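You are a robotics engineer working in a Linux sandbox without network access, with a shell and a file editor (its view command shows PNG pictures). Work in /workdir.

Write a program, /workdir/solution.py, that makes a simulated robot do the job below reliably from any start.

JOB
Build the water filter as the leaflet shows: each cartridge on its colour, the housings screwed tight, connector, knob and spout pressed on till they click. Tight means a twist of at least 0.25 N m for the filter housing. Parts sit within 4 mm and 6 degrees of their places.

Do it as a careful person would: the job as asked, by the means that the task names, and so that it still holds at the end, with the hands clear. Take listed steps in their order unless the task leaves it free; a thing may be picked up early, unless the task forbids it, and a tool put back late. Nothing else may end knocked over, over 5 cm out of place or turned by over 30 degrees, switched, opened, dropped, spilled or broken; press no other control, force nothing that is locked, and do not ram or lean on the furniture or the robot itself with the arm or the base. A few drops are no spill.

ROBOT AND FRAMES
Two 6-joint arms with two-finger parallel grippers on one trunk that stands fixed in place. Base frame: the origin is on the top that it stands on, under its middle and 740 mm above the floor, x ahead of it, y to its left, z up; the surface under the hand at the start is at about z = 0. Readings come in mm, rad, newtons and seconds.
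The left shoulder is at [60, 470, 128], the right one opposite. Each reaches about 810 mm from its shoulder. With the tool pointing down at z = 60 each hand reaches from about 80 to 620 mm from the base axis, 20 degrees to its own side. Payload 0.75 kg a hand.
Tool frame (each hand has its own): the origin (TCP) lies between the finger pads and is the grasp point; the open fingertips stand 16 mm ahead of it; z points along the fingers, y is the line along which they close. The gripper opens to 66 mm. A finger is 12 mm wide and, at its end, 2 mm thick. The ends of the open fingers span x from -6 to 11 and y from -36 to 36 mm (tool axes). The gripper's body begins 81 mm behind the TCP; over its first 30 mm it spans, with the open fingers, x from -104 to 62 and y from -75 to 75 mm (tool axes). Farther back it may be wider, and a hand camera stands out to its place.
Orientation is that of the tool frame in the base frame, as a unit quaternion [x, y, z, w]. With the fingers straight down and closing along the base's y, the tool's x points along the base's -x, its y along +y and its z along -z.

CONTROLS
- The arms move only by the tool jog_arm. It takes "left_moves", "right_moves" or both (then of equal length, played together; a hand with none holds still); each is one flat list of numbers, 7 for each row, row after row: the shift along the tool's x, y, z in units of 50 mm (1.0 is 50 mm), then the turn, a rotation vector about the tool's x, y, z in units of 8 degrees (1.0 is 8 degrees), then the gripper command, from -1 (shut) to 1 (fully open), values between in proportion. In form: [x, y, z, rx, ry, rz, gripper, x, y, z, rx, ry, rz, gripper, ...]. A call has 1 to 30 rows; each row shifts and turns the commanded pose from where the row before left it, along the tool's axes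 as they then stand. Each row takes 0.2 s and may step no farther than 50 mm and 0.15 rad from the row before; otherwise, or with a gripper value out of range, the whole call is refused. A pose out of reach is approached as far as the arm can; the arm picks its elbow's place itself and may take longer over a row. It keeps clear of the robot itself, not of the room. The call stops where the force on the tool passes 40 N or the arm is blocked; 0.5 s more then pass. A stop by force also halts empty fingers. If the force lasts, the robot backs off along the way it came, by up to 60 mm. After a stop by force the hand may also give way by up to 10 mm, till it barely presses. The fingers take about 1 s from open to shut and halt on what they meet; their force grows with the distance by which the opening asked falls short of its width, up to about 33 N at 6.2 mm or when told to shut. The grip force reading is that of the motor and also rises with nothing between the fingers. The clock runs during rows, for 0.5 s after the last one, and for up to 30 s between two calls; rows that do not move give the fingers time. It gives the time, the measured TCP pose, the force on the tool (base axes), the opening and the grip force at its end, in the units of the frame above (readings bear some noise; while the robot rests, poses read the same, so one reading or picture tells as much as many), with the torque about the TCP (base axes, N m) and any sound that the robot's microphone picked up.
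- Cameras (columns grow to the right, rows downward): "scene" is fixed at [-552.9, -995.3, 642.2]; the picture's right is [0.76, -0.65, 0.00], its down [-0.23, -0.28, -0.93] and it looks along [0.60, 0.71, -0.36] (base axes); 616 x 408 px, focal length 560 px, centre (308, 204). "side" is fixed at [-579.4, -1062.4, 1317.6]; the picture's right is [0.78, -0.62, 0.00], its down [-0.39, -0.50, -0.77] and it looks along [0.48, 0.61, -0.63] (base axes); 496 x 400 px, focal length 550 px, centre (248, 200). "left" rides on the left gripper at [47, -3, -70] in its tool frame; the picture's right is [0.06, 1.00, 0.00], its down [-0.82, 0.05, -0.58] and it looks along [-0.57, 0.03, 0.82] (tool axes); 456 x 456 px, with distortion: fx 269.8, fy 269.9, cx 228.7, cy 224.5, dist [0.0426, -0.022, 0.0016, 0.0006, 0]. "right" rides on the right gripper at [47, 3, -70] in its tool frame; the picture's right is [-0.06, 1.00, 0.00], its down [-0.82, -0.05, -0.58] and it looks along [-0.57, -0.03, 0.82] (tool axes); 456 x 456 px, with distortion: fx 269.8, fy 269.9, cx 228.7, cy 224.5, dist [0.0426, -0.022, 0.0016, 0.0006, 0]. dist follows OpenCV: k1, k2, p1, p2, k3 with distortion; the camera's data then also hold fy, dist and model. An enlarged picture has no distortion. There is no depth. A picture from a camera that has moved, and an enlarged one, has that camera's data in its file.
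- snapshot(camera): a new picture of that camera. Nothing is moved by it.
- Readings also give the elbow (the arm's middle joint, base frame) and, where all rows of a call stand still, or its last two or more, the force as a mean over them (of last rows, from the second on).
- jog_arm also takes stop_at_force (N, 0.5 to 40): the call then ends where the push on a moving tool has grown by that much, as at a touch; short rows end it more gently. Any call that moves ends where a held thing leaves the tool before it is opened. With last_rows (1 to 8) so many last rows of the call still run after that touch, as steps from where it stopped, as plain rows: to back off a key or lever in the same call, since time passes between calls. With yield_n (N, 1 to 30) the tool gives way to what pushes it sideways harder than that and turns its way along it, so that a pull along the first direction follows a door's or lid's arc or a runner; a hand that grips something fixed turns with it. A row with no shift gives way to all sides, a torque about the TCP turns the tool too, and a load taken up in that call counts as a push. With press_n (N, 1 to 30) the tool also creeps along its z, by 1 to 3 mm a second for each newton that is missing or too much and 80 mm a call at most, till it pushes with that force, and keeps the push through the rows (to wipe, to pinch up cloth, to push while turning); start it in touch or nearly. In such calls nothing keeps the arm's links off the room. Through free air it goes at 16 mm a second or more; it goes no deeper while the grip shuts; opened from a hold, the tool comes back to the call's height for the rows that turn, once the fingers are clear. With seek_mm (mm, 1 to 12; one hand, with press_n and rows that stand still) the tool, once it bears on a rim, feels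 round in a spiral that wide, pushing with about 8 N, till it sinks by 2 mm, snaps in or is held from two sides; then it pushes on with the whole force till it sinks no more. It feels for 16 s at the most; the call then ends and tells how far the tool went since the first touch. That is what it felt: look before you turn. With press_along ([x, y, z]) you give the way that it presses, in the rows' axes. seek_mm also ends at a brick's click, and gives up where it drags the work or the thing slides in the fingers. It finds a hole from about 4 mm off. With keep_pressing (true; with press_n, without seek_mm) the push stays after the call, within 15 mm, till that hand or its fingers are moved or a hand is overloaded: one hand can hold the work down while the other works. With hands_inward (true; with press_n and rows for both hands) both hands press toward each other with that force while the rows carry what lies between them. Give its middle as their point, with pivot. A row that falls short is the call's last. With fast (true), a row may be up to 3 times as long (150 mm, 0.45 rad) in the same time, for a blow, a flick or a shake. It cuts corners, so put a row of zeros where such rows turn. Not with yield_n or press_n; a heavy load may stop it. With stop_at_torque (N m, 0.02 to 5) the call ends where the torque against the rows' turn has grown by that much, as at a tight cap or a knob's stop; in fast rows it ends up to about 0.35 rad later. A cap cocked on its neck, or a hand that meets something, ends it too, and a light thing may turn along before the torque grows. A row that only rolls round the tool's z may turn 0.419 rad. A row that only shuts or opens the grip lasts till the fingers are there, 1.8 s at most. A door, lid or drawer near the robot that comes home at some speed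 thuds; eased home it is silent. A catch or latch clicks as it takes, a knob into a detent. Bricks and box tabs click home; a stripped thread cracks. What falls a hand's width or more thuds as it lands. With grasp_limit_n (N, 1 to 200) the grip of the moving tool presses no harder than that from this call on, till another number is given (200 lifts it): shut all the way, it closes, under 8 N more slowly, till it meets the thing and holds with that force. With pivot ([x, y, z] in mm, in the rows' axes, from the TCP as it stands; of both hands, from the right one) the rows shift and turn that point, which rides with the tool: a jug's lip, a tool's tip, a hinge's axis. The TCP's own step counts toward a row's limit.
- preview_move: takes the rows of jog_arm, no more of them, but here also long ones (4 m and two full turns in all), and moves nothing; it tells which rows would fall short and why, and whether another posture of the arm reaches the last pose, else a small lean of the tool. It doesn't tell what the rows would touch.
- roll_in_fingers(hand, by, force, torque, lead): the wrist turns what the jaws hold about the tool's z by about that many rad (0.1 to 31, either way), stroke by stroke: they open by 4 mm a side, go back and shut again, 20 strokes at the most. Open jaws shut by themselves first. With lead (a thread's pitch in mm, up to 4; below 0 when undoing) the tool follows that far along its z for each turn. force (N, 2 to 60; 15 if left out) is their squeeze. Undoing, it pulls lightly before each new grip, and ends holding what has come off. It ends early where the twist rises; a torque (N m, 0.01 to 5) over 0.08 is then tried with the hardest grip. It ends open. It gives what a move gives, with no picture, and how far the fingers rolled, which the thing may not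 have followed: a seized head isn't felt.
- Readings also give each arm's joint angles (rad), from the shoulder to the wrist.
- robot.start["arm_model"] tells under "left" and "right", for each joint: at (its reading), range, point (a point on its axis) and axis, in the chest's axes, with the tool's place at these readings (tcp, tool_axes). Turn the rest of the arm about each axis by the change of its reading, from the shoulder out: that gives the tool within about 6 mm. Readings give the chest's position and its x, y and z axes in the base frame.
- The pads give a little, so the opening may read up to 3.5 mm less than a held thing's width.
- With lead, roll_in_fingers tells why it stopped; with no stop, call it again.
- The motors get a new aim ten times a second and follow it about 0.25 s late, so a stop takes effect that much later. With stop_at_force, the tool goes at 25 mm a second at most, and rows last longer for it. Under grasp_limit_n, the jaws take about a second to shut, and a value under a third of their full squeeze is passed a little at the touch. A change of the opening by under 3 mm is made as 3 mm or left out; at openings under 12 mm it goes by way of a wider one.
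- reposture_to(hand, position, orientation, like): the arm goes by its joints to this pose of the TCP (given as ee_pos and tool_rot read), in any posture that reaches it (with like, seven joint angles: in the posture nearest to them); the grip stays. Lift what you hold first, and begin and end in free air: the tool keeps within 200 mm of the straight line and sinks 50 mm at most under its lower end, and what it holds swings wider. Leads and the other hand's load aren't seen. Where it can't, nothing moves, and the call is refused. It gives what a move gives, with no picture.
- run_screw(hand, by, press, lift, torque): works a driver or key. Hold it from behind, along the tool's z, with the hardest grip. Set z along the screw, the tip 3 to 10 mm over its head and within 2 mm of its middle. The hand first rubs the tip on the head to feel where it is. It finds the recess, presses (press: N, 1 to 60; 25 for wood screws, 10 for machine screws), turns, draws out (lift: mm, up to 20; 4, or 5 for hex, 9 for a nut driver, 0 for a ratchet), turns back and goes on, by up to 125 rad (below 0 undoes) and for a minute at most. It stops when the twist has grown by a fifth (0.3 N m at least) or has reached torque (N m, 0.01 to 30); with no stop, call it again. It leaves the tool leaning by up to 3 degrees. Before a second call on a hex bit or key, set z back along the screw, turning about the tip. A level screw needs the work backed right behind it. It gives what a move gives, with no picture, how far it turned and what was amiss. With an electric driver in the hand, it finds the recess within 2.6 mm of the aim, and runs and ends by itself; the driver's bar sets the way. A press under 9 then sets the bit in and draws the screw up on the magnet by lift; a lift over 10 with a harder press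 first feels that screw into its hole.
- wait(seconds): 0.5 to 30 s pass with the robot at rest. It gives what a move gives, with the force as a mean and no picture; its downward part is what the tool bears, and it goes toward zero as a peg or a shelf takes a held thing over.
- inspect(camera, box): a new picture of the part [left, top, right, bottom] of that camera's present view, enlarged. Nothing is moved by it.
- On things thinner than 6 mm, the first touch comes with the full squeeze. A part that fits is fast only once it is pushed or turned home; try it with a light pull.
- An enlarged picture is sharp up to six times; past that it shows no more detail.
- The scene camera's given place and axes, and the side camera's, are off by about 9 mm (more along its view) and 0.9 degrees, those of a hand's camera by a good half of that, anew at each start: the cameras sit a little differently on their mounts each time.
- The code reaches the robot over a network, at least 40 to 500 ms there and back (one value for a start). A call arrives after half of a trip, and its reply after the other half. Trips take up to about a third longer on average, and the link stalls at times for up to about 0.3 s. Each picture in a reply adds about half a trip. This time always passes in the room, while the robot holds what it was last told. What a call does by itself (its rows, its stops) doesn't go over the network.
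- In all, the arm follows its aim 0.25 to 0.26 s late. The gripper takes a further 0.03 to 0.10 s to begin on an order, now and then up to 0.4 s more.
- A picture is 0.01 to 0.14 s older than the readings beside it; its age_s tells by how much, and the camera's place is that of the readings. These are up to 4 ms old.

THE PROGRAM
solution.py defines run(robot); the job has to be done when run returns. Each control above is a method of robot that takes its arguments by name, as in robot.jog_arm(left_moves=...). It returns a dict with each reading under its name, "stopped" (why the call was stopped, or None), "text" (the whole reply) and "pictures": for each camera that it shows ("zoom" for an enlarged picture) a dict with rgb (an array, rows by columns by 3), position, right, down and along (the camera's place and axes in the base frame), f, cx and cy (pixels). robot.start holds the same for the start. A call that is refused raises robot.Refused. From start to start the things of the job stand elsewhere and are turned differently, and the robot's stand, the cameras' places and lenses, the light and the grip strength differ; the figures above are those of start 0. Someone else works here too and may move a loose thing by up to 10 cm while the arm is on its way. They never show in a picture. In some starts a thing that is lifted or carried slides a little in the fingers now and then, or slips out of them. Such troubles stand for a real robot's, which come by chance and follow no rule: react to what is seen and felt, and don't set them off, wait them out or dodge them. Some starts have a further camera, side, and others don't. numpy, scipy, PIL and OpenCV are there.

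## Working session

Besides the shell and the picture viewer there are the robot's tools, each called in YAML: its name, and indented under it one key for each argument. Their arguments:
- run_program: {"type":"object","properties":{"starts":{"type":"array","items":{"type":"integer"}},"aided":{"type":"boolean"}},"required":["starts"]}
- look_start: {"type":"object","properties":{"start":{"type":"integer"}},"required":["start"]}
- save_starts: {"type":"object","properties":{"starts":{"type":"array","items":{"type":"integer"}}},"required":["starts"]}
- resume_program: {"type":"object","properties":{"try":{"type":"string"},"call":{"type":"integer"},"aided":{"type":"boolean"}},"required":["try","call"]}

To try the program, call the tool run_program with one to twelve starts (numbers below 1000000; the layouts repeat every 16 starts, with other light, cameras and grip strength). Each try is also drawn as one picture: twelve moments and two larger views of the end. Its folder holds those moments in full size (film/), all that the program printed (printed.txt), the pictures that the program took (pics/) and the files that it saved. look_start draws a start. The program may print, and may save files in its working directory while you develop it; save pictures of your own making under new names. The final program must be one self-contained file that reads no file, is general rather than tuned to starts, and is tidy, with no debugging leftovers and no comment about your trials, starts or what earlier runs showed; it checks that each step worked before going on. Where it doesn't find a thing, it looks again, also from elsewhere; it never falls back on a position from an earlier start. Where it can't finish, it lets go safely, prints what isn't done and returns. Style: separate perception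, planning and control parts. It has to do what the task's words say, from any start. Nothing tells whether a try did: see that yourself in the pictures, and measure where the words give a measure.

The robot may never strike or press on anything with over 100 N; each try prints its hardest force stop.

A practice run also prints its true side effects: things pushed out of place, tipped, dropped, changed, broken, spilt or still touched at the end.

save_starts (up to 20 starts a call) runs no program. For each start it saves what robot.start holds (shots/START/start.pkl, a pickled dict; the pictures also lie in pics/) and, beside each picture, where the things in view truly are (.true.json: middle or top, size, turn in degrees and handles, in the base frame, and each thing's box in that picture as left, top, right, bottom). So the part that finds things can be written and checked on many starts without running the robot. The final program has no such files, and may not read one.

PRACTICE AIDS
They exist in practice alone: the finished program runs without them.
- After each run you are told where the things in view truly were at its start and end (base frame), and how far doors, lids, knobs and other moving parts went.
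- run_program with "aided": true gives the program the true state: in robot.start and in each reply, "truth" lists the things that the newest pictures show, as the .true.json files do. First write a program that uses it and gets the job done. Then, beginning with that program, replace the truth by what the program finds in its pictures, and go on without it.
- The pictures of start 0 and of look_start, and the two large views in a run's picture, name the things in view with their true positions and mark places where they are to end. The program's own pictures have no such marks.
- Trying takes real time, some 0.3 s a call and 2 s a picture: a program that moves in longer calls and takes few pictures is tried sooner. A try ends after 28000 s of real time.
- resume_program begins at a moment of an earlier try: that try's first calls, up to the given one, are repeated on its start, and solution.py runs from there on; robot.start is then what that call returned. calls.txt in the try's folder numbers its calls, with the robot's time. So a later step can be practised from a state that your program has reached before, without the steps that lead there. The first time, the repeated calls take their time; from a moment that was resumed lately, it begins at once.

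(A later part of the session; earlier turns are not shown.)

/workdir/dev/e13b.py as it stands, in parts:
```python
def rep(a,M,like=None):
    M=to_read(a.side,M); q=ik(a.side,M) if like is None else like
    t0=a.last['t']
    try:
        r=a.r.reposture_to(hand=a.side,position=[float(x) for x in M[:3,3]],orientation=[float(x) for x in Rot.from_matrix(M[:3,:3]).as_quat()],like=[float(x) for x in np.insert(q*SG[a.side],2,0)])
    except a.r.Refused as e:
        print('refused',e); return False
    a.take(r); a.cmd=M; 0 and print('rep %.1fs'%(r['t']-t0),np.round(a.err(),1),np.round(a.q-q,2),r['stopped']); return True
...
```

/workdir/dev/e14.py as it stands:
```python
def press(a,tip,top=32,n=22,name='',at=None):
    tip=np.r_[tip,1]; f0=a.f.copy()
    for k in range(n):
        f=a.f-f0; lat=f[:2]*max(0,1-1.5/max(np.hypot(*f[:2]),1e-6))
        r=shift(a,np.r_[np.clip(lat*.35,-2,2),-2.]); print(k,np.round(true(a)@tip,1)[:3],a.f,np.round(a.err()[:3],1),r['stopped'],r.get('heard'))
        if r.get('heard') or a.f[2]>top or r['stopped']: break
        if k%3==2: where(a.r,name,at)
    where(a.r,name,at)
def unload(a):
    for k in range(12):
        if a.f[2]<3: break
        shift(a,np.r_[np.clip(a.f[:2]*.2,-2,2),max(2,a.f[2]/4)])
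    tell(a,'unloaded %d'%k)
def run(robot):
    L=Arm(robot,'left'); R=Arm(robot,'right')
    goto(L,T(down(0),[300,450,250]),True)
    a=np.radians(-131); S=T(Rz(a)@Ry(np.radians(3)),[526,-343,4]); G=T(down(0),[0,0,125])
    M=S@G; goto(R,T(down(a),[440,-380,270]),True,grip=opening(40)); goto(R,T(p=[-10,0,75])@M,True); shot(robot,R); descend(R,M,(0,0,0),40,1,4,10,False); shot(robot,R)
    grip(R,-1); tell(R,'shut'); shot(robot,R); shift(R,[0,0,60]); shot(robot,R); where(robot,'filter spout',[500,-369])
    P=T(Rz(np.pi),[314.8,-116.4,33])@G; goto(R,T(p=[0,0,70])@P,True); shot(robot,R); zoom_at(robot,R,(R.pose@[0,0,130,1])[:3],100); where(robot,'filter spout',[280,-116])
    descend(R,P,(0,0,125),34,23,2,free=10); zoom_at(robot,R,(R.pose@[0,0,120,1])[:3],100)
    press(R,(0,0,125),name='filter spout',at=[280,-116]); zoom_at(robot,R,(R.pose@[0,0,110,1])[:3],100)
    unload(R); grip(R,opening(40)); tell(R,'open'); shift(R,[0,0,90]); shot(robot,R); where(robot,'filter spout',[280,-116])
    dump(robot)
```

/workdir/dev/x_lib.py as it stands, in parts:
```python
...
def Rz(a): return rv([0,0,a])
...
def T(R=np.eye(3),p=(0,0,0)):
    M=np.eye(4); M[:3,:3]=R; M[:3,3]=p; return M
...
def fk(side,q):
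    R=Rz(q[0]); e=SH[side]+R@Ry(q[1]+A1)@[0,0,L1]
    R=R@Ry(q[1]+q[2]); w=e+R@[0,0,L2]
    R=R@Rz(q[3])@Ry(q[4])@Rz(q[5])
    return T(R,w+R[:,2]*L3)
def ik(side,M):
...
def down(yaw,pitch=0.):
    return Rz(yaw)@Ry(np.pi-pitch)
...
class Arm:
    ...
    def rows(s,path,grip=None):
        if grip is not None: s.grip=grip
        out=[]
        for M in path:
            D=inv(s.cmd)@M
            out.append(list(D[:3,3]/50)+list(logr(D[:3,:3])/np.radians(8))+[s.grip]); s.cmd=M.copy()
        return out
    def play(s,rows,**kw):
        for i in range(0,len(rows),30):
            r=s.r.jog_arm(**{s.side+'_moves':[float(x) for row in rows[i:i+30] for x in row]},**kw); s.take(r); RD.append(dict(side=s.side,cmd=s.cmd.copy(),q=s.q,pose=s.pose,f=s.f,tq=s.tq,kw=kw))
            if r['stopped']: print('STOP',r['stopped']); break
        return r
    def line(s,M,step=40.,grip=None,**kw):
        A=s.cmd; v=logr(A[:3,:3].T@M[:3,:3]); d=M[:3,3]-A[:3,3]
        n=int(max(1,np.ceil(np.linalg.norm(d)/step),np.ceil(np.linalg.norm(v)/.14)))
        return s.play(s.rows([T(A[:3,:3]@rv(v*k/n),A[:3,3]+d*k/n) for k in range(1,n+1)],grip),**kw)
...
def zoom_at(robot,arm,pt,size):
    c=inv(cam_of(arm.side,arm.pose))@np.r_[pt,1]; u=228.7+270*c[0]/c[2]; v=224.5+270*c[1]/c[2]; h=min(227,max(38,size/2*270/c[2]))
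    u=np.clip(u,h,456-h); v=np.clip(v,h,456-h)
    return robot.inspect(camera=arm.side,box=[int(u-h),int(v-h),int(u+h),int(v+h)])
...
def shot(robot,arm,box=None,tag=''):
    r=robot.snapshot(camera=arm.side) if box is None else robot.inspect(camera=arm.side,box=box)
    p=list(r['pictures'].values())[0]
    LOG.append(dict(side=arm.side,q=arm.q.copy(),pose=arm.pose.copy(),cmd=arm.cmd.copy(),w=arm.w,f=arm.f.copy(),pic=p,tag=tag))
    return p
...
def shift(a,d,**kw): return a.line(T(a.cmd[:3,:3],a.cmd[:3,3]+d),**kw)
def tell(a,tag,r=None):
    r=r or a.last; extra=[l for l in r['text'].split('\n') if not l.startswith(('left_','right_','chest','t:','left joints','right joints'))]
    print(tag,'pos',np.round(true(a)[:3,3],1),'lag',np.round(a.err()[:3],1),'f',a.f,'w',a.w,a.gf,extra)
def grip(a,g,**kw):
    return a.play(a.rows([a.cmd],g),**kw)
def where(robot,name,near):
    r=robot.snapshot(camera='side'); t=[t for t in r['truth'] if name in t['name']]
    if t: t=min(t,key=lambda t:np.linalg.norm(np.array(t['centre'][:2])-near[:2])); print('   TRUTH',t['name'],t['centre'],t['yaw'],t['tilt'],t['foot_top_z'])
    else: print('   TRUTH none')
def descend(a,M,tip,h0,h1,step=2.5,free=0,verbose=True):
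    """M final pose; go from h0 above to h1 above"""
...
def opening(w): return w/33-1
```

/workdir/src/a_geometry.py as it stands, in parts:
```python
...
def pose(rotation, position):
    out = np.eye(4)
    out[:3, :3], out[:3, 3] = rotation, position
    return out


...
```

run_program:
  starts: [3]
  aided: true

```text
start 3: the program ran to its end; ended at 79 s after 82 calls; force stops 0; side effects: none; picture: runs/023_start3/film.png
truly, at the start (base frame, mm): filter base middle [295.0, 50.0, 29.0], turned -90.0 degrees; sealing ring middle [184.0, 354.0, 17.0], turned -93.0 degrees; sediment cartridge middle [458.0, 473.0, 48.0], turned 139.0 degrees; sealing ring middle [274.0, 350.0, 17.0], turned -93.0 degrees; carbon cartridge middle [131.0, 250.0, 48.0], turned 101.0 degrees; sealing ring middle [364.0, 345.0, 17.0], turned -93.0 degrees; mineral cartridge middle [446.0, 275.0, 48.0], turned 49.0 degrees; filter housing middle [233.0, -371.0, 28.0], turned -117.0 degrees; filter housing middle [446.0, -166.0, 28.0], turned 78.0 degrees; filter housing middle [430.0, 106.0, 28.0], turned 121.0 degrees; hose connector middle [209.0, -84.0, 10.0], turned 137.0 degrees; flow knob middle [457.0, -64.0, 11.0], turned -126.0 degrees; filter spout middle [504.0, -369.0, 85.0], turned -41.0 degrees; ribbed board middle [274.0, 350.0, 7.0], turned -93.0 degrees; filter leaflet middle [609.0, 50.0, 133.0], turned -90.0 degrees; spout holder middle [483.0, -333.0, 13.0], turned -101.0 degrees
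truly, at the end (base frame, mm): filter base middle [295.0, 50.0, 29.0], turned -90.0 degrees; sealing ring middle [184.0, 354.0, 17.0], turned -93.0 degrees; sediment cartridge middle [458.0, 473.0, 48.0], turned 139.0 degrees; sealing ring middle [274.0, 350.0, 17.0], turned -93.0 degrees; carbon cartridge middle [131.0, 250.0, 48.0], turned 101.0 degrees; sealing ring middle [364.0, 345.0, 17.0], turned -93.0 degrees; mineral cartridge middle [446.0, 275.0, 48.0], turned 49.0 degrees; filter housing middle [233.0, -371.0, 28.0], turned -117.0 degrees; filter housing middle [446.0, -166.0, 28.0], turned 78.0 degrees; filter housing middle [430.0, 106.0, 28.0], turned 121.0 degrees; hose connector middle [209.0, -84.0, 10.0], turned 137.0 degrees; flow knob middle [457.0, -64.0, 11.0], turned -126.0 degrees; filter spout middle [308.0, -245.0, 8.0], turned -165.0 degrees; ribbed board middle [274.0, 350.0, 7.0], turned -93.0 degrees; spout holder middle [481.0, -333.0, 13.0], turned -101.0 degrees; filter leaflet middle [609.0, 50.0, 133.0], turned -90.0 degrees
 fz2 fxy10) (-0.3 0.1 h33.3 fz0 fxy7) (0.0 0.6 h30.8 fz1 fxy9) (0.0 0.3 h30.0 fz1 fxy10) (0.4 0.8 h26.9 fz1 fxy9) (0.1 -0.0 h25.9 fz2 fxy8) (0.1 -0.3 h24.6 fz1 fxy7) (-0.0 -0.7 h23.8 fz2 fxy7) (-0.1 -1.1 h22.8 fz2 fxy6)
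0 [ 315.2 -115.    54. ] [3.4 3.5 1.3] [ 2.1 -0.3 -0. ] None None
1 [ 314.1 -116.2   50.9] [3.5 4.6 1.8] [ 1.3 -1.  -1.1] None None
2 [ 314.7 -115.7   49.7] [4.1 5.3 2.7] [ 1.6 -0.7 -0.3] None None
   TRUTH filter spout [288.0, -119.0, 135.0] -89.0 0 [55.0, 214.0]
3 [ 315.  -115.2   48.8] [3.7 3.8 2.3] [ 1.7 -0.4  0.8] None None
4 [ 315.3 -114.9   48.6] [4.2 5.5 7.8] [ 1.7 -0.4  2.6] None None
5 [ 315.5 -114.6   48.7] [3.1 4.6 8.8] [ 1.7 -0.3  4.6] None None
   TRUTH filter spout [288.0, -118.0, 134.0] -89.0 0 [54.0, 214.0]
6 [ 316.  -113.9   48.6] [3.6 4.6 9.4] [ 1.9 -0.1  6.5] None None
7 [ 316.4 -113.2   48.6] [ 2.5  3.6 11.2] [2.1 0.1 8.5] None None
8 [ 316.8 -112.7   48.5] [ 2.1  2.2 12.5] [ 1.9 -0.1 10.4] None None
   TRUTH filter spout [288.0, -118.0, 134.0] -89.0 0 [54.0, 214.0]
9 [ 316.9 -112.4   48.6] [ 2.2  3.4 13.7] [ 2.   0.  12.4] None None
10 [ 317.5 -111.8   48.5] [ 1.3  2.4 17.6] [ 2.3  0.4 14.3] None None
11 [ 318.2 -111.3   48.4] [ 1.6  2.4 16.9] [ 2.9  0.7 16.2] None None
   TRUTH filter spout [289.0, -118.0, 134.0] -89.0 0 [54.0, 214.0]
12 [ 318.4 -111.1   48.5] [ 1.4  2.  18.6] [ 2.9  0.5 18.2] None None
13 [ 319.5 -110.4   48.3] [ 1.6  1.8 20.9] [ 3.9  1.5 20. ] None None
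14 [ 319.7 -110.3   48.3] [ 2.3  2.1 22.5] [ 4.1  1.6 21.9] None None
   TRUTH filter spout [289.0, -118.0, 134.0] -89.0 1 [54.0, 214.0]
15 [ 319.8 -110.6   47. ] [ 2.1  1.2 23.5] [ 4.2  1.3 22.6] None None
16 [ 320.3 -110.5   45.3] [ 2.   1.4 23.3] [ 4.9  1.8 22.9] None None
17 [ 319.8 -111.3   43.5] [ 3.   2.5 23.4] [ 4.7  1.6 23.1] None None
   TRUTH filter spout [289.0, -119.0, 134.0] -89.0 1 [54.0, 214.0]
18 [ 320.1 -111.4   42.4] [ 2.2  1.9 23.6] [ 4.8  1.7 24. ] None None
19 [ 319.8 -111.2   41.1] [ 2.   0.7 23.7] [ 4.7  2.1 24.6] None None
20 [ 319.7 -112.1   37.3] [ 1.2  1.8 22.5] [ 5.   2.2 22.9] None None
   TRUTH filter spout [288.0, -120.0, 134.0] -89.0 2 [54.0, 214.0]
21 [ 319.6 -112.    35.6] [ 2.1  2.9 23.3] [ 5.3  2.6 23.1] None None
   TRUTH filter spout [288.0, -120.0, 134.0] -89.0 2 [54.0, 214.0]
unloaded 6 pos [ 308.7 -122.4  159.9] lag [0.2 0.3 5.1] f [-2.9 -2.   0.5] w 8.7 32.4 []
open pos [ 308.5 -122.7  159.5] lag [0.  0.  4.8] f [-2.2 -3.4 -0.8] w 39.6 0.0 []
   TRUTH filter spout [308.0, -245.0, 8.0] -165.0 92 [-4.0, 20.0]
```

```bash
cd /workdir && cut -c1-400 runs/023_start3/printed.txt | head -8; /tmp/show 4 12
```

```text
descend (0.2 -0.8 h0.2 fz3 fxy2)
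shut pos [ 520.8 -347.1  126.9] lag [-0.1  0.4  1.1] f [1.5 0.6 4.3] w 8.7 32.9 []
   TRUTH filter spout [503.0, -368.0, 136.0] -40.0 2 [56.0, 217.0]
   TRUTH filter spout [290.0, -118.0, 184.0] -90.0 1 [104.0, 264.0]
descend (-1.1 0.6 h44.7 fz2 fxy9) (-0.5 1.2 h36.6 fz2 fxy10) (-0.5 -0.0 h35.2 fz2 fxy10) (-0.3 0.1 h33.3 fz0 fxy7) (0.0 0.6 h30.8 fz1 fxy9) (0.0 0.3 h30.0 fz1 fxy10) (0.4 0.8 h26.9 fz1 fxy9) (0.1 -0.0 h25.9 fz2 fxy8) (0.1 -0.3 h24.6 fz1 fxy7) (-0.0 -0.7 h23.8 fz2 fxy7) (-0.1 -1.1 h22.8 fz2 fxy6)
0 [ 315.2 -115.    54. ] [3.4 3.5 1.3] [ 2.1 -0.3 -0. ] None None
1 [ 314.1 -116.2   50.9] [3.5 4.6 1.8] [ 1.3 -1.  -1.1] None None
2 [ 314.7 -115.7   49.7] [4.1 5.3 2.7] [ 1.6 -0.7 -0.3] None None
```

View /tmp/m.png

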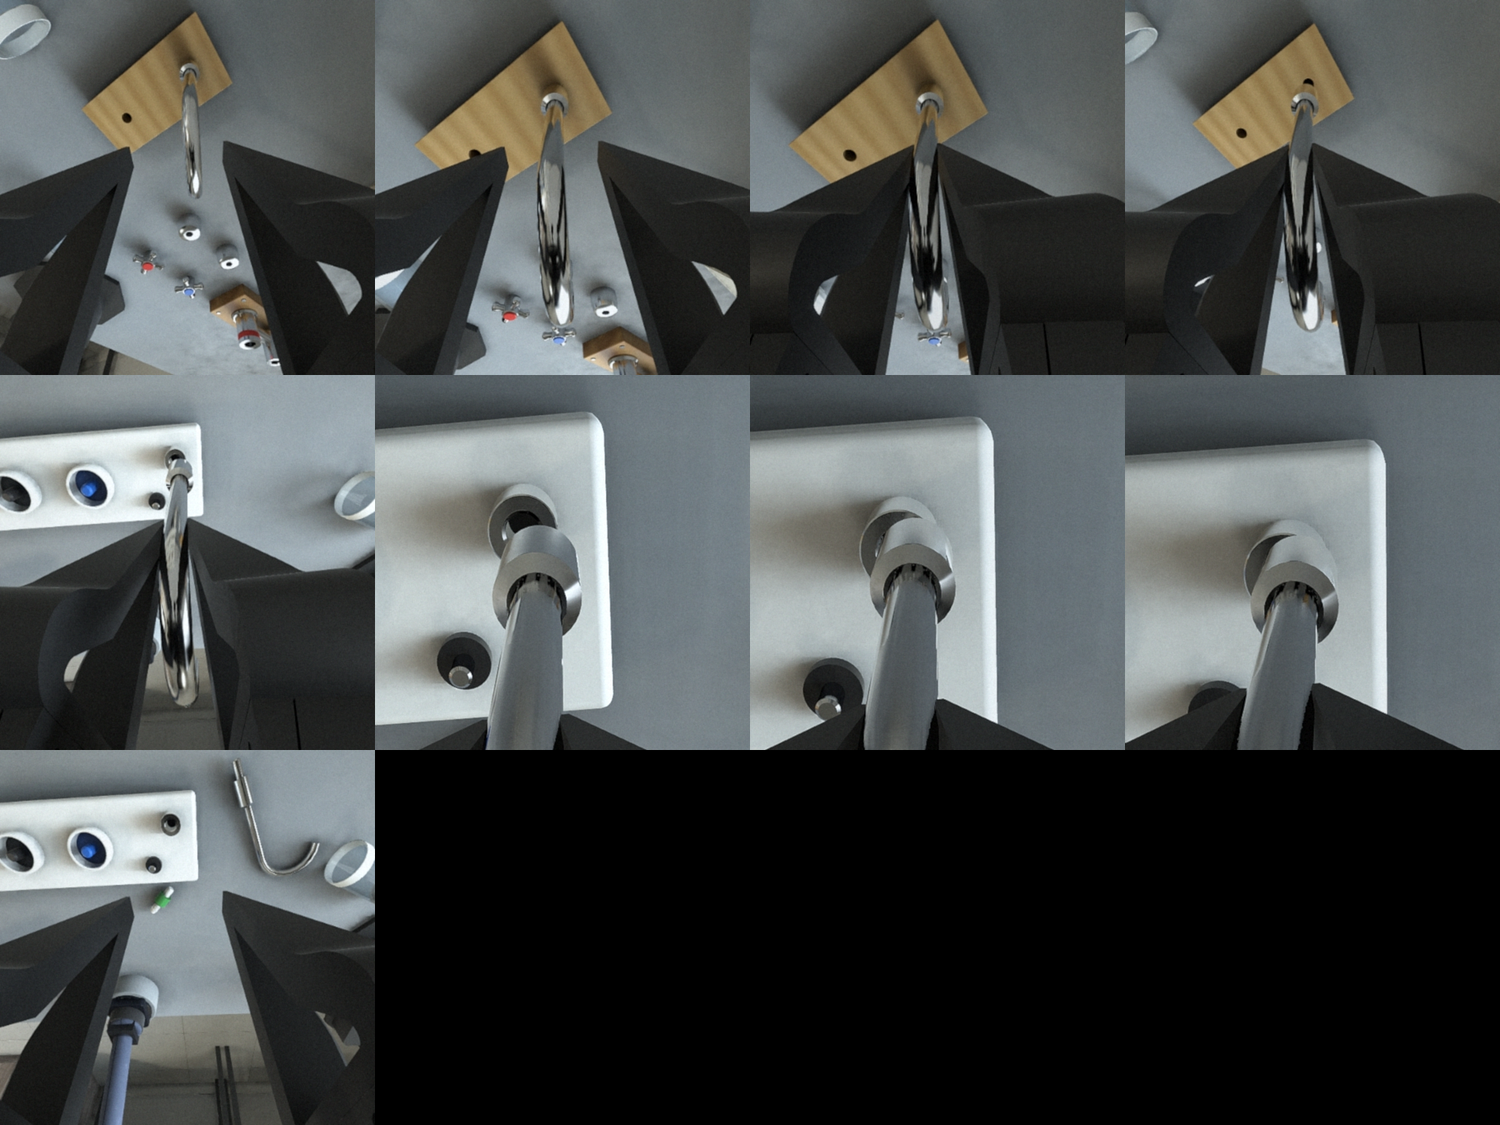

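```bash
cd /workdir && sed -i 's/\[314.8,-116.4,33\]/[308.6,-114.6,28]/; s/descend(R,P,(0,0,125),34,23,2,free=10)/descend(R,P,(0,0,125),34,26,2,free=10)/' dev/e14.py && sed -i 's/goto(R,T(p=\[-10,0,75\])@M,True); shot(robot,R);/goto(R,T(p=[-10,0,75])@M,True);/; s/,False); shot(robot,R)$/,False)/; s/tell(R,.shut.); shot(robot,R); shift(R,\[0,0,60\]); shot(robot,R);/tell(R,"shut"); shift(R,[0,0,60]);/' dev/e14.py && cat dev/x_lib.py dev/e14.py > solution.py
```

```text
(no output)
```

run_program:
  starts: [3]
  aided: true

```text
start 3: the program ran to its end; ended at 74 s after 74 calls; force stops 0; side effects: none; picture: runs/024_start3/film.png
truly, at the start (base frame, mm): filter base middle [295.0, 50.0, 29.0], turned -90.0 degrees; sealing ring middle [184.0, 354.0, 17.0], turned -93.0 degrees; sediment cartridge middle [458.0, 473.0, 48.0], turned 139.0 degrees; sealing ring middle [274.0, 350.0, 17.0], turned -93.0 degrees; carbon cartridge middle [131.0, 250.0, 48.0], turned 101.0 degrees; sealing ring middle [364.0, 345.0, 17.0], turned -93.0 degrees; mineral cartridge middle [446.0, 275.0, 48.0], turned 49.0 degrees; filter housing middle [233.0, -371.0, 28.0], turned -117.0 degrees; filter housing middle [446.0, -166.0, 28.0], turned 78.0 degrees; filter housing middle [430.0, 106.0, 28.0], turned 121.0 degrees; hose connector middle [209.0, -84.0, 10.0], turned 137.0 degrees; flow knob middle [457.0, -64.0, 11.0], turned -126.0 degrees; filter spout middle [504.0, -369.0, 85.0], turned -41.0 degrees; ribbed board middle [274.0, 350.0, 7.0], turned -93.0 degrees; filter leaflet middle [609.0, 50.0, 133.0], turned -90.0 degrees; spout holder middle [483.0, -333.0, 13.0], turned -101.0 degrees
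truly, at the end (base frame, mm): filter base middle [295.0, 50.0, 29.0], turned -90.0 degrees; sealing ring middle [184.0, 354.0, 17.0], turned -93.0 degrees; sediment cartridge middle [458.0, 473.0, 48.0], turned 139.0 degrees; sealing ring middle [274.0, 350.0, 17.0], turned -93.0 degrees; carbon cartridge middle [131.0, 250.0, 48.0], turned 101.0 degrees; sealing ring middle [364.0, 345.0, 17.0], turned -93.0 degrees; mineral cartridge middle [446.0, 275.0, 48.0], turned 49.0 degrees; filter housing middle [270.0, -430.0, 28.0], turned -50.0 degrees; filter housing middle [446.0, -166.0, 28.0], turned 78.0 degrees; filter housing middle [430.0, 106.0, 28.0], turned 121.0 degrees; hose connector middle [209.0, -84.0, 10.0], turned 137.0 degrees; flow knob middle [457.0, -64.0, 11.0], turned -126.0 degrees; filter spout middle [273.0, -240.0, 8.0], turned -141.0 degrees; ribbed board middle [274.0, 350.0, 7.0], turned -93.0 degrees; spout holder middle [481.0, -333.0, 13.0], turned -101.0 degrees; filter leaflet middle [609.0, 50.0, 133.0], turned -90.0 degrees
175.0] -91.0 1 [95.0, 256.0]
descend (0.5 0.4 h40.2 fz2 fxy10) (-0.6 0.0 h35.2 fz1 fxy11) (-0.4 0.1 h32.8 fz1 fxy10) (-0.5 0.1 h31.0 fz2 fxy9) (-0.3 0.3 h29.2 fz1 fxy10) (0.1 0.1 h27.4 fz1 fxy9) (0.6 0.5 h24.9 fz2 fxy9)
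0 [ 307.7 -115.4   50.7] [5.9 7.3 1.8] [ 1.1 -0.6 -6.3] None None
1 [ 307.7 -115.5   49.8] [4.6 7.6 3. ] [ 0.9 -0.9 -5.2] None None
2 [ 308.2 -114.5   49.7] [4.1 6.1 5.1] [ 1.1 -0.4 -3.3] None None
   TRUTH filter spout [281.0, -116.0, 134.0] -90.0 1 [54.0, 214.0]
3 [ 308.7 -113.9   49.7] [3.5 5.6 5.7] [ 1.1 -0.3 -1.3] None None
4 [ 309.1 -113.4   49.6] [3.9 4.7 7.2] [1.5 0.2 0.6] None None
5 [ 309.2 -113.3   49.7] [3.7 5.1 9. ] [ 1.1 -0.1  2.6] None None
   TRUTH filter spout [281.0, -117.0, 134.0] -90.0 1 [54.0, 214.0]
6 [ 309.1 -112.9   49.7] [ 3.4  4.6 11.2] [1.1 0.2 4.6] None None
7 [ 309.6 -112.7   49.6] [ 2.4  3.7 12.4] [1.4 0.7 6.5] None None
8 [ 309.7 -112.5   49.5] [ 3.3  4.2 13.1] [1.8 1.  8.4] None None
   TRUTH filter spout [280.0, -117.0, 134.0] -90.0 0 [54.0, 214.0]
9 [ 310.1 -112.3   49.5] [ 1.9  2.8 14.5] [ 1.9  1.3 10.3] None None
10 [ 309.9 -112.3   49.5] [ 2.5  2.9 15.5] [ 2.2  2.2 12.3] None None
11 [ 310.4 -112.5   49.5] [ 2.8  3.4 16.8] [ 2.4  2.4 14.2] None None
   TRUTH filter spout [280.0, -118.0, 134.0] -90.0 1 [54.0, 213.0]
12 [ 309.9 -112.7   49.6] [ 1.9  2.3 19.4] [ 2.2  2.6 16.3] None None
13 [ 310.1 -112.9   49.4] [ 1.9  3.2 19.7] [ 2.8  3.3 18. ] None None
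14 [ 310.3 -113.    49.3] [ 2.5  2.8 22.8] [ 3.2  3.5 19.9] None None
   TRUTH filter spout [279.0, -119.0, 133.0] -90.0 2 [53.0, 214.0]
15 [ 310.3 -113.2   48. ] [ 1.9  3.8 23.3] [ 3.4  4.2 20.5] None None
16 [ 309.7 -114.1   46.1] [ 2.7  3.7 22.7] [ 3.5  4.2 20.6] None None
17 [ 309.4 -114.5   44.4] [ 3.   4.7 23.2] [ 3.6  4.3 20.9] None None
   TRUTH filter spout [278.0, -121.0, 133.0] -90.0 4 [52.0, 214.0]
18 [ 309.5 -114.9   42.1] [ 2.5  2.9 23. ] [ 3.8  4.7 20.6] None None
19 [ 308.9 -115.5   40.3] [ 2.7  4.2 22.6] [ 3.8  5.  20.8] None None
20 [ 308.6 -116.    38.7] [ 2.4  3.8 23.4] [ 3.9  5.2 21.2] None None
   TRUTH filter spout [277.0, -123.0, 133.0] -90.0 5 [51.0, 214.0]
21 [ 308.1 -116.7   37.3] [ 3.9  4.4 23. ] [ 3.9  5.3 21.8] None None
   TRUTH filter spout [277.0, -123.0, 132.0] -90.0 5 [51.0, 214.0]
unloaded 6 pos [ 295.5 -126.8  160.8] lag [-1.5  2.7  3.7] f [-0.8  0.1  2.9] w 8.7 33.3 []
open pos [ 296.  -127.9  159.5] lag [-1.   1.6  2.5] f [-1.5 -1.1  1. ] w 39.6 0.1 []
   TRUTH filter spout [273.0, -240.0, 8.0] -141.0 92 [-4.0, 20.0]
```

```bash
cd /workdir && /tmp/show 3 12; cat runs/024_start3/calls.txt | cut -c1-110 | sed -n 30,46p
```

```text
30 38.9 s jog_arm
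31 39.8 s jog_arm
32 40.8 s jog_arm
33 41.0 s inspect
34 42.0 s jog_arm
35 43.0 s jog_arm
36 43.9 s jog_arm
37 44.1 s snapshot
38 45.2 s jog_arm
39 46.1 s jog_arm
40 47.0 s jog_arm
41 47.3 s snapshot
42 48.3 s jog_arm
43 49.3 s jog_arm
44 50.2 s jog_arm
45 50.4 s snapshot
46 51.5 s jog_arm
```

View /tmp/m.png

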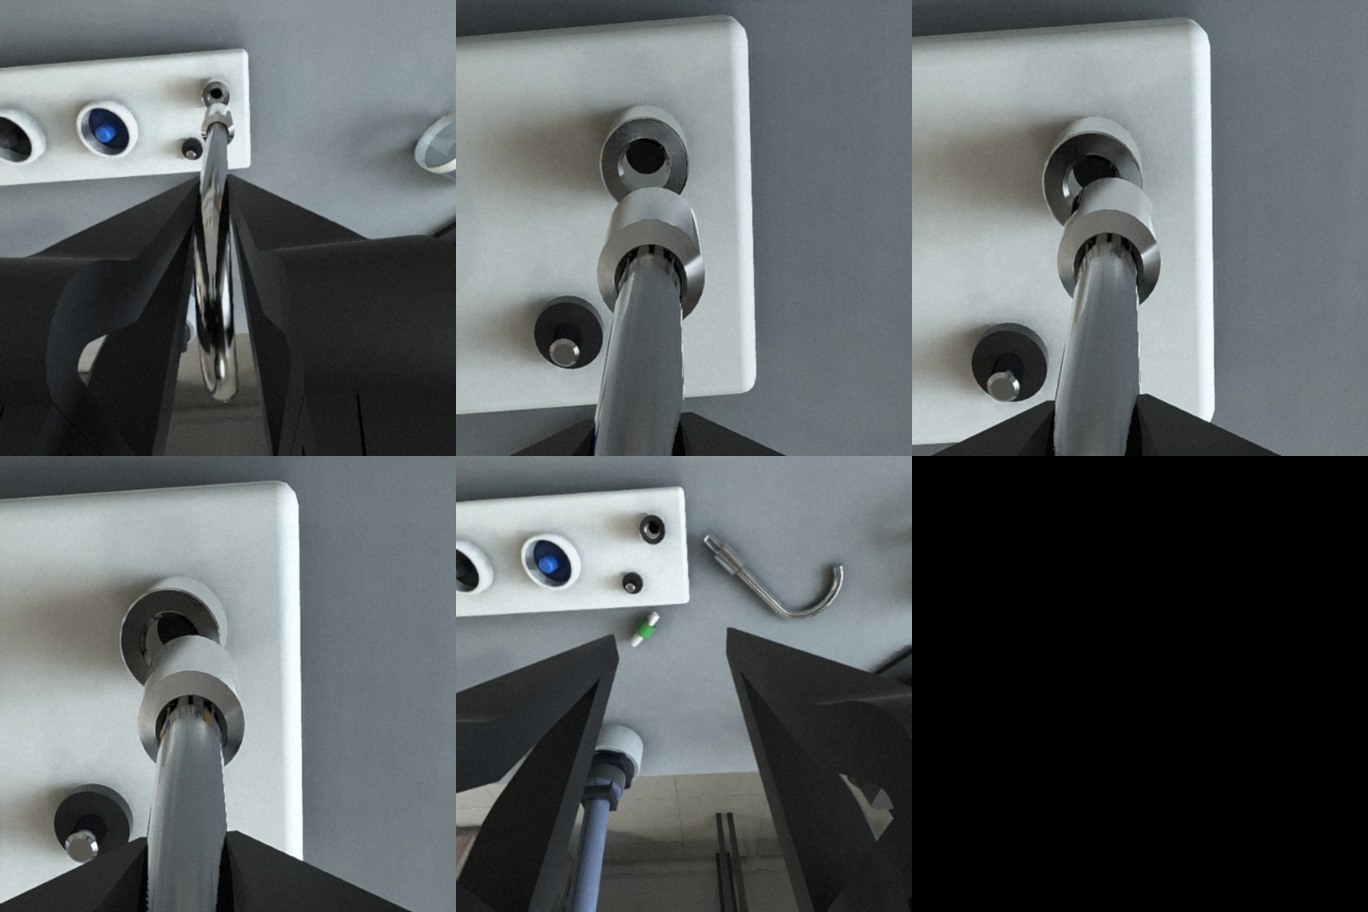

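```bash
cd /workdir && python3 - <<'E'
s=open('dev/e14.py').read()
s=s[:s.index('def run')]+'''def run(robot):
    robot.start=robot.wait(seconds=.5); R=Arm(robot,'right'); R.grip=-1
    shift(R,[0,0,-3]); tell(R,'a'); where(robot,'filter spout',[280,-116])
    r=R.play(R.rows([R.cmd]*8),press_n=16,seek_mm=5); tell(R,'seek'); print({k:v for k,v in r.items() if k not in('truth','text','pictures') and not k.startswith(('left','right','chest'))}); where(robot,'filter spout',[280,-116]); zoom_at(robot,R,(R.pose@[0,0,110,1])[:3],100)
    if not r.get('heard'): press(R,(0,0,125),name='filter spout',at=[280,-116],n=14); zoom_at(robot,R,(R.pose@[0,0,110,1])[:3],100)
    unload(R); grip(R,opening(40)); tell(R,'open'); shift(R,[0,0,90]); shot(robot,R); where(robot,'filter spout',[280,-116])
'''
open('dev/e15.py','w').write(s)
E
cat dev/x_lib.py dev/e15.py > solution.py
```

```text
(no output)
```

resume_program:
  try: "024_start3"
  call: 33
  aided: true

```text
start 3: the program ran to its end; ended at 88 s after 38 calls; force stops 0; side effects: none; picture: runs/025_start3/film.png
truly, at the start (base frame, mm): filter base middle [295.0, 50.0, 29.0], turned -90.0 degrees; sealing ring middle [184.0, 354.0, 17.0], turned -93.0 degrees; sediment cartridge middle [458.0, 473.0, 48.0], turned 139.0 degrees; sealing ring middle [274.0, 350.0, 17.0], turned -93.0 degrees; carbon cartridge middle [131.0, 250.0, 48.0], turned 101.0 degrees; sealing ring middle [364.0, 345.0, 17.0], turned -93.0 degrees; mineral cartridge middle [446.0, 275.0, 48.0], turned 49.0 degrees; filter housing middle [233.0, -371.0, 28.0], turned -117.0 degrees; filter housing middle [446.0, -166.0, 28.0], turned 78.0 degrees; filter housing middle [430.0, 106.0, 28.0], turned 121.0 degrees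; hose connector middle [209.0, -84.0, 10.0], turned 137.0 degrees; flow knob middle [457.0, -64.0, 11.0], turned -126.0 degrees; filter spout middle [504.0, -369.0, 85.0], turned -41.0 degrees; ribbed board middle [274.0, 350.0, 7.0], turned -93.0 degrees; filter leaflet middle [609.0, 50.0, 133.0], turned -90.0 degrees; spout holder middle [483.0, -333.0, 13.0], turned -101.0 degrees
truly, at the end (base frame, mm): filter base middle [295.0, 50.0, 29.0], turned -90.0 degrees; sealing ring middle [184.0, 354.0, 17.0], turned -93.0 degrees; sediment cartridge middle [458.0, 473.0, 48.0], turned 139.0 degrees; sealing ring middle [274.0, 350.0, 17.0], turned -93.0 degrees; carbon cartridge middle [131.0, 250.0, 48.0], turned 101.0 degrees; sealing ring middle [364.0, 345.0, 17.0], turned -93.0 degrees; mineral cartridge middle [446.0, 275.0, 48.0], turned 49.0 degrees; filter housing middle [233.0, -371.0, 28.0], turned -117.0 degrees; filter housing middle [446.0, -166.0, 28.0], turned 78.0 degrees; filter housing middle [430.0, 106.0, 28.0], turned 121.0 degrees; hose connector middle [209.0, -84.0, 10.0], turned 137.0 degrees; flow knob middle [457.0, -64.0, 11.0], turned -126.0 degrees; filter spout middle [282.0, -119.0, 116.0], turned -79.0 degrees; ribbed board middle [274.0, 350.0, 7.0], turned -93.0 degrees; spout holder middle [481.0, -333.0, 13.0], turned -101.0 degrees; filter leaflet middle [609.0, 50.0, 133.0], turned -90.0 degrees
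a pos [ 307.8 -115.3  175.1] lag [-0.4 -0.6  0.1] f [5.2 7.6 1.5] w 8.7 33.2 []
   TRUTH filter spout [280.0, -117.0, 134.0] -90.0 1 [54.0, 214.0]
seek pos [ 304.6 -110.3  171.4] lag [-3.5  4.4 -3.7] f [-3.9 -7.7  9.6] w 9.0 33.4 ['the right tool went since the first touch: [-3.2, 4.9, -3.0]']
{'stopped': None, 't': 61.1, 'the right tool went since the first touch': [-3.2, 4.9, -3.0]}
   TRUTH filter spout [279.0, -119.0, 134.0] -80.0 3 [54.0, 214.0]
0 [ 308.1 -107.5   46.4] [-0.5 -3.3 13.6] [-3.4  4.6 -1.7] None None
1 [ 308.9 -105.6   46.6] [-1.8 -5.7 15.2] [-3.7  4.6  0.4] None None
2 [ 310.  -104.1   46.4] [-1.7 -6.5 15.7] [-3.2  5.2  2.2] None None
   TRUTH filter spout [281.0, -118.0, 134.0] -78.0 4 [53.0, 215.0]
3 [ 311.2 -102.2   46. ] [-0.3 -5.5 18.8] [-2.8  6.3  3.7] None None
4 [ 312.6 -100.4   45.9] [ 1.3 -1.4 19.6] [-2.7  7.1  5.6] None None
5 [313.2 -99.3  45.6] [-2.1 -7.  19.9] [-3.6  6.1  7.2] None None
   TRUTH filter spout [283.0, -117.0, 135.0] -75.0 6 [53.0, 217.0]
6 [314.3 -98.   45.6] [-0.7 -5.1 21. ] [-3.2  6.9  9.2] None None
7 [316.1 -96.9  44.9] [-0.3 -5.5 22.4] [-2.6  7.1 10.4] None None
8 [317.  -95.8  44.6] [-2.1 -6.9 23.8] [-2.8  7.2 12.1] None None
   TRUTH filter spout [285.0, -117.0, 136.0] -72.0 8 [52.0, 219.0]
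9 [318.4 -95.3  44.2] [-1.1 -6.6 23.8] [-1.7  7.7 13.7] None None
10 [320.4 -94.5  43.7] [-1.1 -6.3 25.5] [-0.5  7.8 15.1] None None
11 [322.8 -93.   43.4] [ 0.3 -2.5 28.6] [ 0.6  8.3 16.7] None None
   TRUTH filter spout [290.0, -118.0, 137.0] -67.0 9 [52.0, 222.0]
12 [324.6 -95.4  37.6] [ 0.1 -6.1 24.7] [ 1.7  6.  13. ] None None
13 [324.7 -95.3  37.4] [-0.1 -6.2 25.7] [ 0.9  5.8 14.8] None None
   TRUTH filter spout [292.0, -117.0, 137.0] -69.0 10 [52.0, 223.0]
unloaded 8 pos [ 311.2 -109.1  162.2] lag [ -5.1   6.7 -12.3] f [ 1.9 -0.8  1.5] w 8.7 32.8 []
open pos [ 308.4 -107.3  162.1] lag [ -7.9   8.5 -12.4] f [1.  1.4 0.3] w 39.6 0.1 []
   TRUTH filter spout [282.0, -119.0, 116.0] -79.0 2 [34.0, 197.0]
```

```bash
cd /workdir && tail -2 runs/025_start3/calls.txt; python3 - <<'E'
s=open('dev/e14.py').read()
s=s[:s.index('def run')]+'''def run(robot):
    robot.start=robot.wait(seconds=.5); R=Arm(robot,'right'); R.grip=opening(40)
    M=T(down(np.radians(191)),[313.5,-116.4,158]); rep(R,T(p=[0,0,80])@M); shot(robot,R); descend(R,M,(0,0,0),30,1,4,10,False)
    grip(R,-1); tell(R,'shut'); where(robot,'filter spout',[280,-116]); zoom_at(robot,R,(R.pose@[0,0,110,1])[:3],100)
    press(R,(0,0,125),name='filter spout',at=[280,-116],n=20); zoom_at(robot,R,(R.pose@[0,0,110,1])[:3],100)
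    unload(R); R.line(R.cmd@T(Rz(.19))); tell(R,'turn'); print(R.tq); where(robot,'filter spout',[280,-116]); shift(R,[0,0,8]); tell(R,'pull'); where(robot,'filter spout',[280,-116]); shift(R,[0,0,-8])
    grip(R,opening(40)); tell(R,'open'); shift(R,[0,0,90]); shot(robot,R); where(robot,'filter spout',[280,-116])
'''
t=open('dev/e13b.py').read(); s=t[:t.index('def run')]+s
open('dev/e16.py','w').write(s)
E
cat dev/x_lib.py dev/e16.py > solution.py
```

```text
70 87.3 s snapshot
71 87.6 s snapshot
```

resume_program:
  try: "025_start3"
  call: 70
  aided: true

```text
start 3: the program ran to its end; ended at 121 s after 40 calls; force stops 0; side effects: none; picture: runs/026_start3/film.png
truly, at the start (base frame, mm): filter base middle [295.0, 50.0, 29.0], turned -90.0 degrees; sealing ring middle [184.0, 354.0, 17.0], turned -93.0 degrees; sediment cartridge middle [458.0, 473.0, 48.0], turned 139.0 degrees; sealing ring middle [274.0, 350.0, 17.0], turned -93.0 degrees; carbon cartridge middle [131.0, 250.0, 48.0], turned 101.0 degrees; sealing ring middle [364.0, 345.0, 17.0], turned -93.0 degrees; mineral cartridge middle [446.0, 275.0, 48.0], turned 49.0 degrees; filter housing middle [233.0, -371.0, 28.0], turned -117.0 degrees; filter housing middle [446.0, -166.0, 28.0], turned 78.0 degrees; filter housing middle [430.0, 106.0, 28.0], turned 121.0 degrees; hose connector middle [209.0, -84.0, 10.0], turned 137.0 degrees; flow knob middle [457.0, -64.0, 11.0], turned -126.0 degrees; filter spout middle [504.0, -369.0, 85.0], turned -41.0 degrees; ribbed board middle [274.0, 350.0, 7.0], turned -93.0 degrees; filter leaflet middle [609.0, 50.0, 133.0], turned -90.0 degrees; spout holder middle [483.0, -333.0, 13.0], turned -101.0 degrees
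truly, at the end (base frame, mm): filter base middle [295.0, 48.0, 29.0], turned -91.0 degrees; sealing ring middle [184.0, 354.0, 17.0], turned -93.0 degrees; sediment cartridge middle [458.0, 473.0, 48.0], turned 139.0 degrees; sealing ring middle [274.0, 350.0, 17.0], turned -93.0 degrees; carbon cartridge middle [131.0, 250.0, 48.0], turned 101.0 degrees; sealing ring middle [364.0, 345.0, 17.0], turned -93.0 degrees; mineral cartridge middle [446.0, 275.0, 48.0], turned 49.0 degrees; filter housing middle [233.0, -371.0, 28.0], turned -117.0 degrees; filter housing middle [446.0, -166.0, 28.0], turned 78.0 degrees; filter housing middle [430.0, 106.0, 28.0], turned 121.0 degrees; hose connector middle [209.0, -84.0, 10.0], turned 137.0 degrees; flow knob middle [457.0, -64.0, 11.0], turned -126.0 degrees; filter spout middle [282.0, -120.0, 116.0], turned -81.0 degrees; ribbed board middle [274.0, 350.0, 7.0], turned -93.0 degrees; spout holder middle [481.0, -333.0, 13.0], turned -101.0 degrees; filter leaflet middle [609.0, 50.0, 133.0], turned -90.0 degrees
descend (0.3 1.5 h-0.8 fz1 fxy8)
shut pos [ 311.1 -116.6  156.1] lag [ -1.8   0.9 -10.9] f [ 3.4  4.5 -0.3] w 9.0 33.4 []
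   TRUTH filter spout [282.0, -123.0, 116.0] -79.0 4 [34.0, 198.0]
0 [ 311.2 -115.3   31.2] [3.9 6.8 2.6] [-1.9  1.5 -8.8] None None
1 [ 311.4 -114.5   30.6] [3.3 6.8 4.4] [-1.7  1.8 -7.4] None None
2 [ 311.8 -113.6   30.5] [4.8 5.8 6.3] [-1.5  2.  -5.5] None None
   TRUTH filter spout [282.0, -121.0, 116.0] -79.0 3 [34.0, 197.0]
3 [ 312.9 -112.6   30.5] [3.1 6.3 8.8] [-1.   2.3 -3.6] None None
4 [ 313.3 -112.1   30.5] [2.4 4.6 8.6] [-0.8  2.4 -1.6] None None
5 [ 313.7 -111.4   30.2] [ 3.   4.2 12.5] [-0.9  2.3  0.1] None None
   TRUTH filter spout [282.0, -120.0, 115.0] -80.0 2 [34.0, 197.0]
6 [ 313.9 -111.    30.1] [ 3.   4.3 12.6] [-0.9  2.4  2. ] None None
7 [ 314.6 -110.3   30.1] [ 2.2  3.8 14.9] [-0.7  2.6  3.9] None None
8 [ 316.1 -108.3   29.3] [ 2.8  5.1 14.3] [0.1 4.  5.1] None snap
   TRUTH filter spout [283.0, -119.0, 115.0] -80.0 1 [36.0, 195.0]
unloaded 3 pos [ 313.1 -112.6  154.3] lag [-0.1  2.6 -2.4] f [-0.4  0.5  1.5] w 8.7 32.8 []
turn pos [ 312.1 -111.9  154.1] lag [-1.1  3.3 -2.6] f [1.6 4.1 3.5] w 8.4 32.7 []
[-0.24 -0.08  0.06]
   TRUTH filter spout [283.0, -119.0, 115.0] -80.0 1 [36.0, 195.0]
pull pos [ 310.3 -113.5  154.4] lag [ -2.9   1.7 -10.3] f [-0.9  2.  -1.4] w 8.4 32.9 []
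   TRUTH filter spout [281.0, -120.0, 115.0] -81.0 1 [35.0, 195.0]
open pos [ 311.5 -115.1  152.4] lag [-1.7  0.1 -4.3] f [1.4 1.5 2.1] w 40.2 0.1 []
   TRUTH filter spout [282.0, -120.0, 116.0] -81.0 0 [36.0, 195.0]
```

```bash
cd /workdir && cat > dev/e17.py <<'E'
def run(robot):
    R=Arm(robot,'right'); M=T(down(.9,.3),[330,-160,230]); rep(R,M); q0=ik('right',R.cmd); out=[]
    steps=[.2]*6+[-.2]*12+[.2]*12+[-1.2,1.2,-1.5,.1,.1,.1,.8,-.1,-.1,-.6,2,-.05,-.05,-2,0,0,3,-3,.05,.05,.05,.5,.05,.05,.05,.05,.05,.05,.05]
    x=0
    for s in steps:
        x+=s; q=q0+np.radians(x)*np.array([1,1,-1,2,1,2]); R.line(fk('right',q)); out.append(np.r_[q-q0,ik('right',R.pose)-q0,R.f])
    np.save('o.npy',np.array(out)); print(R.last['right_ee_pos'],R.last['right_tool_rot'])
E
(cat dev/x_lib.py; sed -n 1,8p dev/e13b.py; cat dev/e17.py) > solution.py
```

```text
(no output)
```

run_program:
  starts: [3,6]
  aided: true

```text
start 3: the program ran to its end; ended at 58 s after 60 calls; force stops 0; side effects: none; picture: runs/027_start3/film.png
truly, at the start (base frame, mm): filter base middle [295.0, 50.0, 29.0], turned -90.0 degrees; sealing ring middle [184.0, 354.0, 17.0], turned -93.0 degrees; sediment cartridge middle [458.0, 473.0, 48.0], turned 139.0 degrees; sealing ring middle [274.0, 350.0, 17.0], turned -93.0 degrees; carbon cartridge middle [131.0, 250.0, 48.0], turned 101.0 degrees; sealing ring middle [364.0, 345.0, 17.0], turned -93.0 degrees; mineral cartridge middle [446.0, 275.0, 48.0], turned 49.0 degrees; filter housing middle [233.0, -371.0, 28.0], turned -117.0 degrees; filter housing middle [446.0, -166.0, 28.0], turned 78.0 degrees; filter housing middle [430.0, 106.0, 28.0], turned 121.0 degrees; hose connector middle [209.0, -84.0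, 10.0], turned 137.0 degrees; flow knob middle [457.0, -64.0, 11.0], turned -126.0 degrees; filter spout middle [504.0, -369.0, 85.0], turned -41.0 degrees; ribbed board middle [274.0, 350.0, 7.0], turned -93.0 degrees; filter leaflet middle [609.0, 50.0, 133.0], turned -90.0 degrees; spout holder middle [483.0, -333.0, 13.0], turned -101.0 degrees
truly, at the end (base frame, mm): filter base middle [295.0, 50.0, 29.0], turned -90.0 degrees; sealing ring middle [184.0, 354.0, 17.0], turned -93.0 degrees; sediment cartridge middle [458.0, 473.0, 48.0], turned 139.0 degrees; sealing ring middle [274.0, 350.0, 17.0], turned -93.0 degrees; carbon cartridge middle [131.0, 250.0, 48.0], turned 101.0 degrees; sealing ring middle [364.0, 345.0, 17.0], turned -93.0 degrees; mineral cartridge middle [446.0, 275.0, 48.0], turned 49.0 degrees; filter housing middle [233.0, -371.0, 28.0], turned -117.0 degrees; filter housing middle [446.0, -166.0, 28.0], turned 78.0 degrees; filter housing middle [430.0, 106.0, 28.0], turned 121.0 degrees; hose connector middle [209.0, -84.0, 10.0], turned 137.0 degrees; flow knob middle [457.0, -64.0, 11.0], turned -126.0 degrees; filter spout middle [504.0, -369.0, 85.0], turned -41.0 degrees; ribbed board middle [274.0, 350.0, 7.0], turned -93.0 degrees; spout holder middle [483.0, -333.0, 13.0], turned -101.0 degrees; filter leaflet middle [609.0, 50.0, 133.0], turned -90.0 degrees
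[321.7, -157.5, 221.5] [-0.399, 0.908, 0.069, 0.105]

start 6: the program ran to its end; ended at 57 s after 60 calls; force stops 0; side effects: none; picture: runs/027_start6/film.png
truly, at the start (base frame, mm): filter base middle [312.0, 49.0, 29.0], turned -94.0 degrees; sealing ring middle [269.0, 300.0, 17.0], turned -90.0 degrees; sediment cartridge middle [180.0, 370.0, 48.0], turned -119.0 degrees; sealing ring middle [359.0, 299.0, 17.0], turned -90.0 degrees; carbon cartridge middle [306.0, 398.0, 48.0], turned -52.0 degrees; sealing ring middle [449.0, 298.0, 17.0], turned -90.0 degrees; mineral cartridge middle [374.0, 435.0, 48.0], turned 59.0 degrees; filter housing middle [106.0, -252.0, 28.0], turned -17.0 degrees; filter housing middle [141.0, -47.0, 28.0], turned -105.0 degrees; filter housing middle [428.0, -298.0, 28.0], turned 29.0 degrees; hose connector middle [353.0, -232.0, 10.0], turned 2.0 degrees; flow knob middle [431.0, 37.0, 11.0], turned 101.0 degrees; filter spout middle [319.0, -308.0, 85.0], turned -35.0 degrees; ribbed board middle [359.0, 299.0, 7.0], turned -90.0 degrees; spout holder middle [295.0, -274.0, 13.0], turned -95.0 degrees; filter leaflet middle [606.0, 91.0, 133.0], turned -89.0 degrees
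truly, at the end (base frame, mm): filter base middle [312.0, 49.0, 29.0], turned -94.0 degrees; sealing ring middle [269.0, 300.0, 17.0], turned -90.0 degrees; sediment cartridge middle [180.0, 370.0, 48.0], turned -119.0 degrees; sealing ring middle [359.0, 299.0, 17.0], turned -90.0 degrees; carbon cartridge middle [306.0, 398.0, 48.0], turned -52.0 degrees; sealing ring middle [449.0, 298.0, 17.0], turned -90.0 degrees; mineral cartridge middle [374.0, 435.0, 48.0], turned 59.0 degrees; filter housing middle [106.0, -252.0, 28.0], turned -17.0 degrees; filter housing middle [141.0, -47.0, 28.0], turned -105.0 degrees; filter housing middle [428.0, -298.0, 28.0], turned 29.0 degrees; hose connector middle [353.0, -232.0, 10.0], turned 2.0 degrees; flow knob middle [431.0, 37.0, 11.0], turned 101.0 degrees; filter spout middle [319.0, -308.0, 85.0], turned -35.0 degrees; spout holder middle [295.0, -274.0, 13.0], turned -95.0 degrees; ribbed board middle [359.0, 299.0, 7.0], turned -90.0 degrees; filter leaflet middle [606.0, 91.0, 133.0], turned -89.0 degrees
[321.4, -157.0, 220.5] [-0.399, 0.908, 0.07, 0.104]
```

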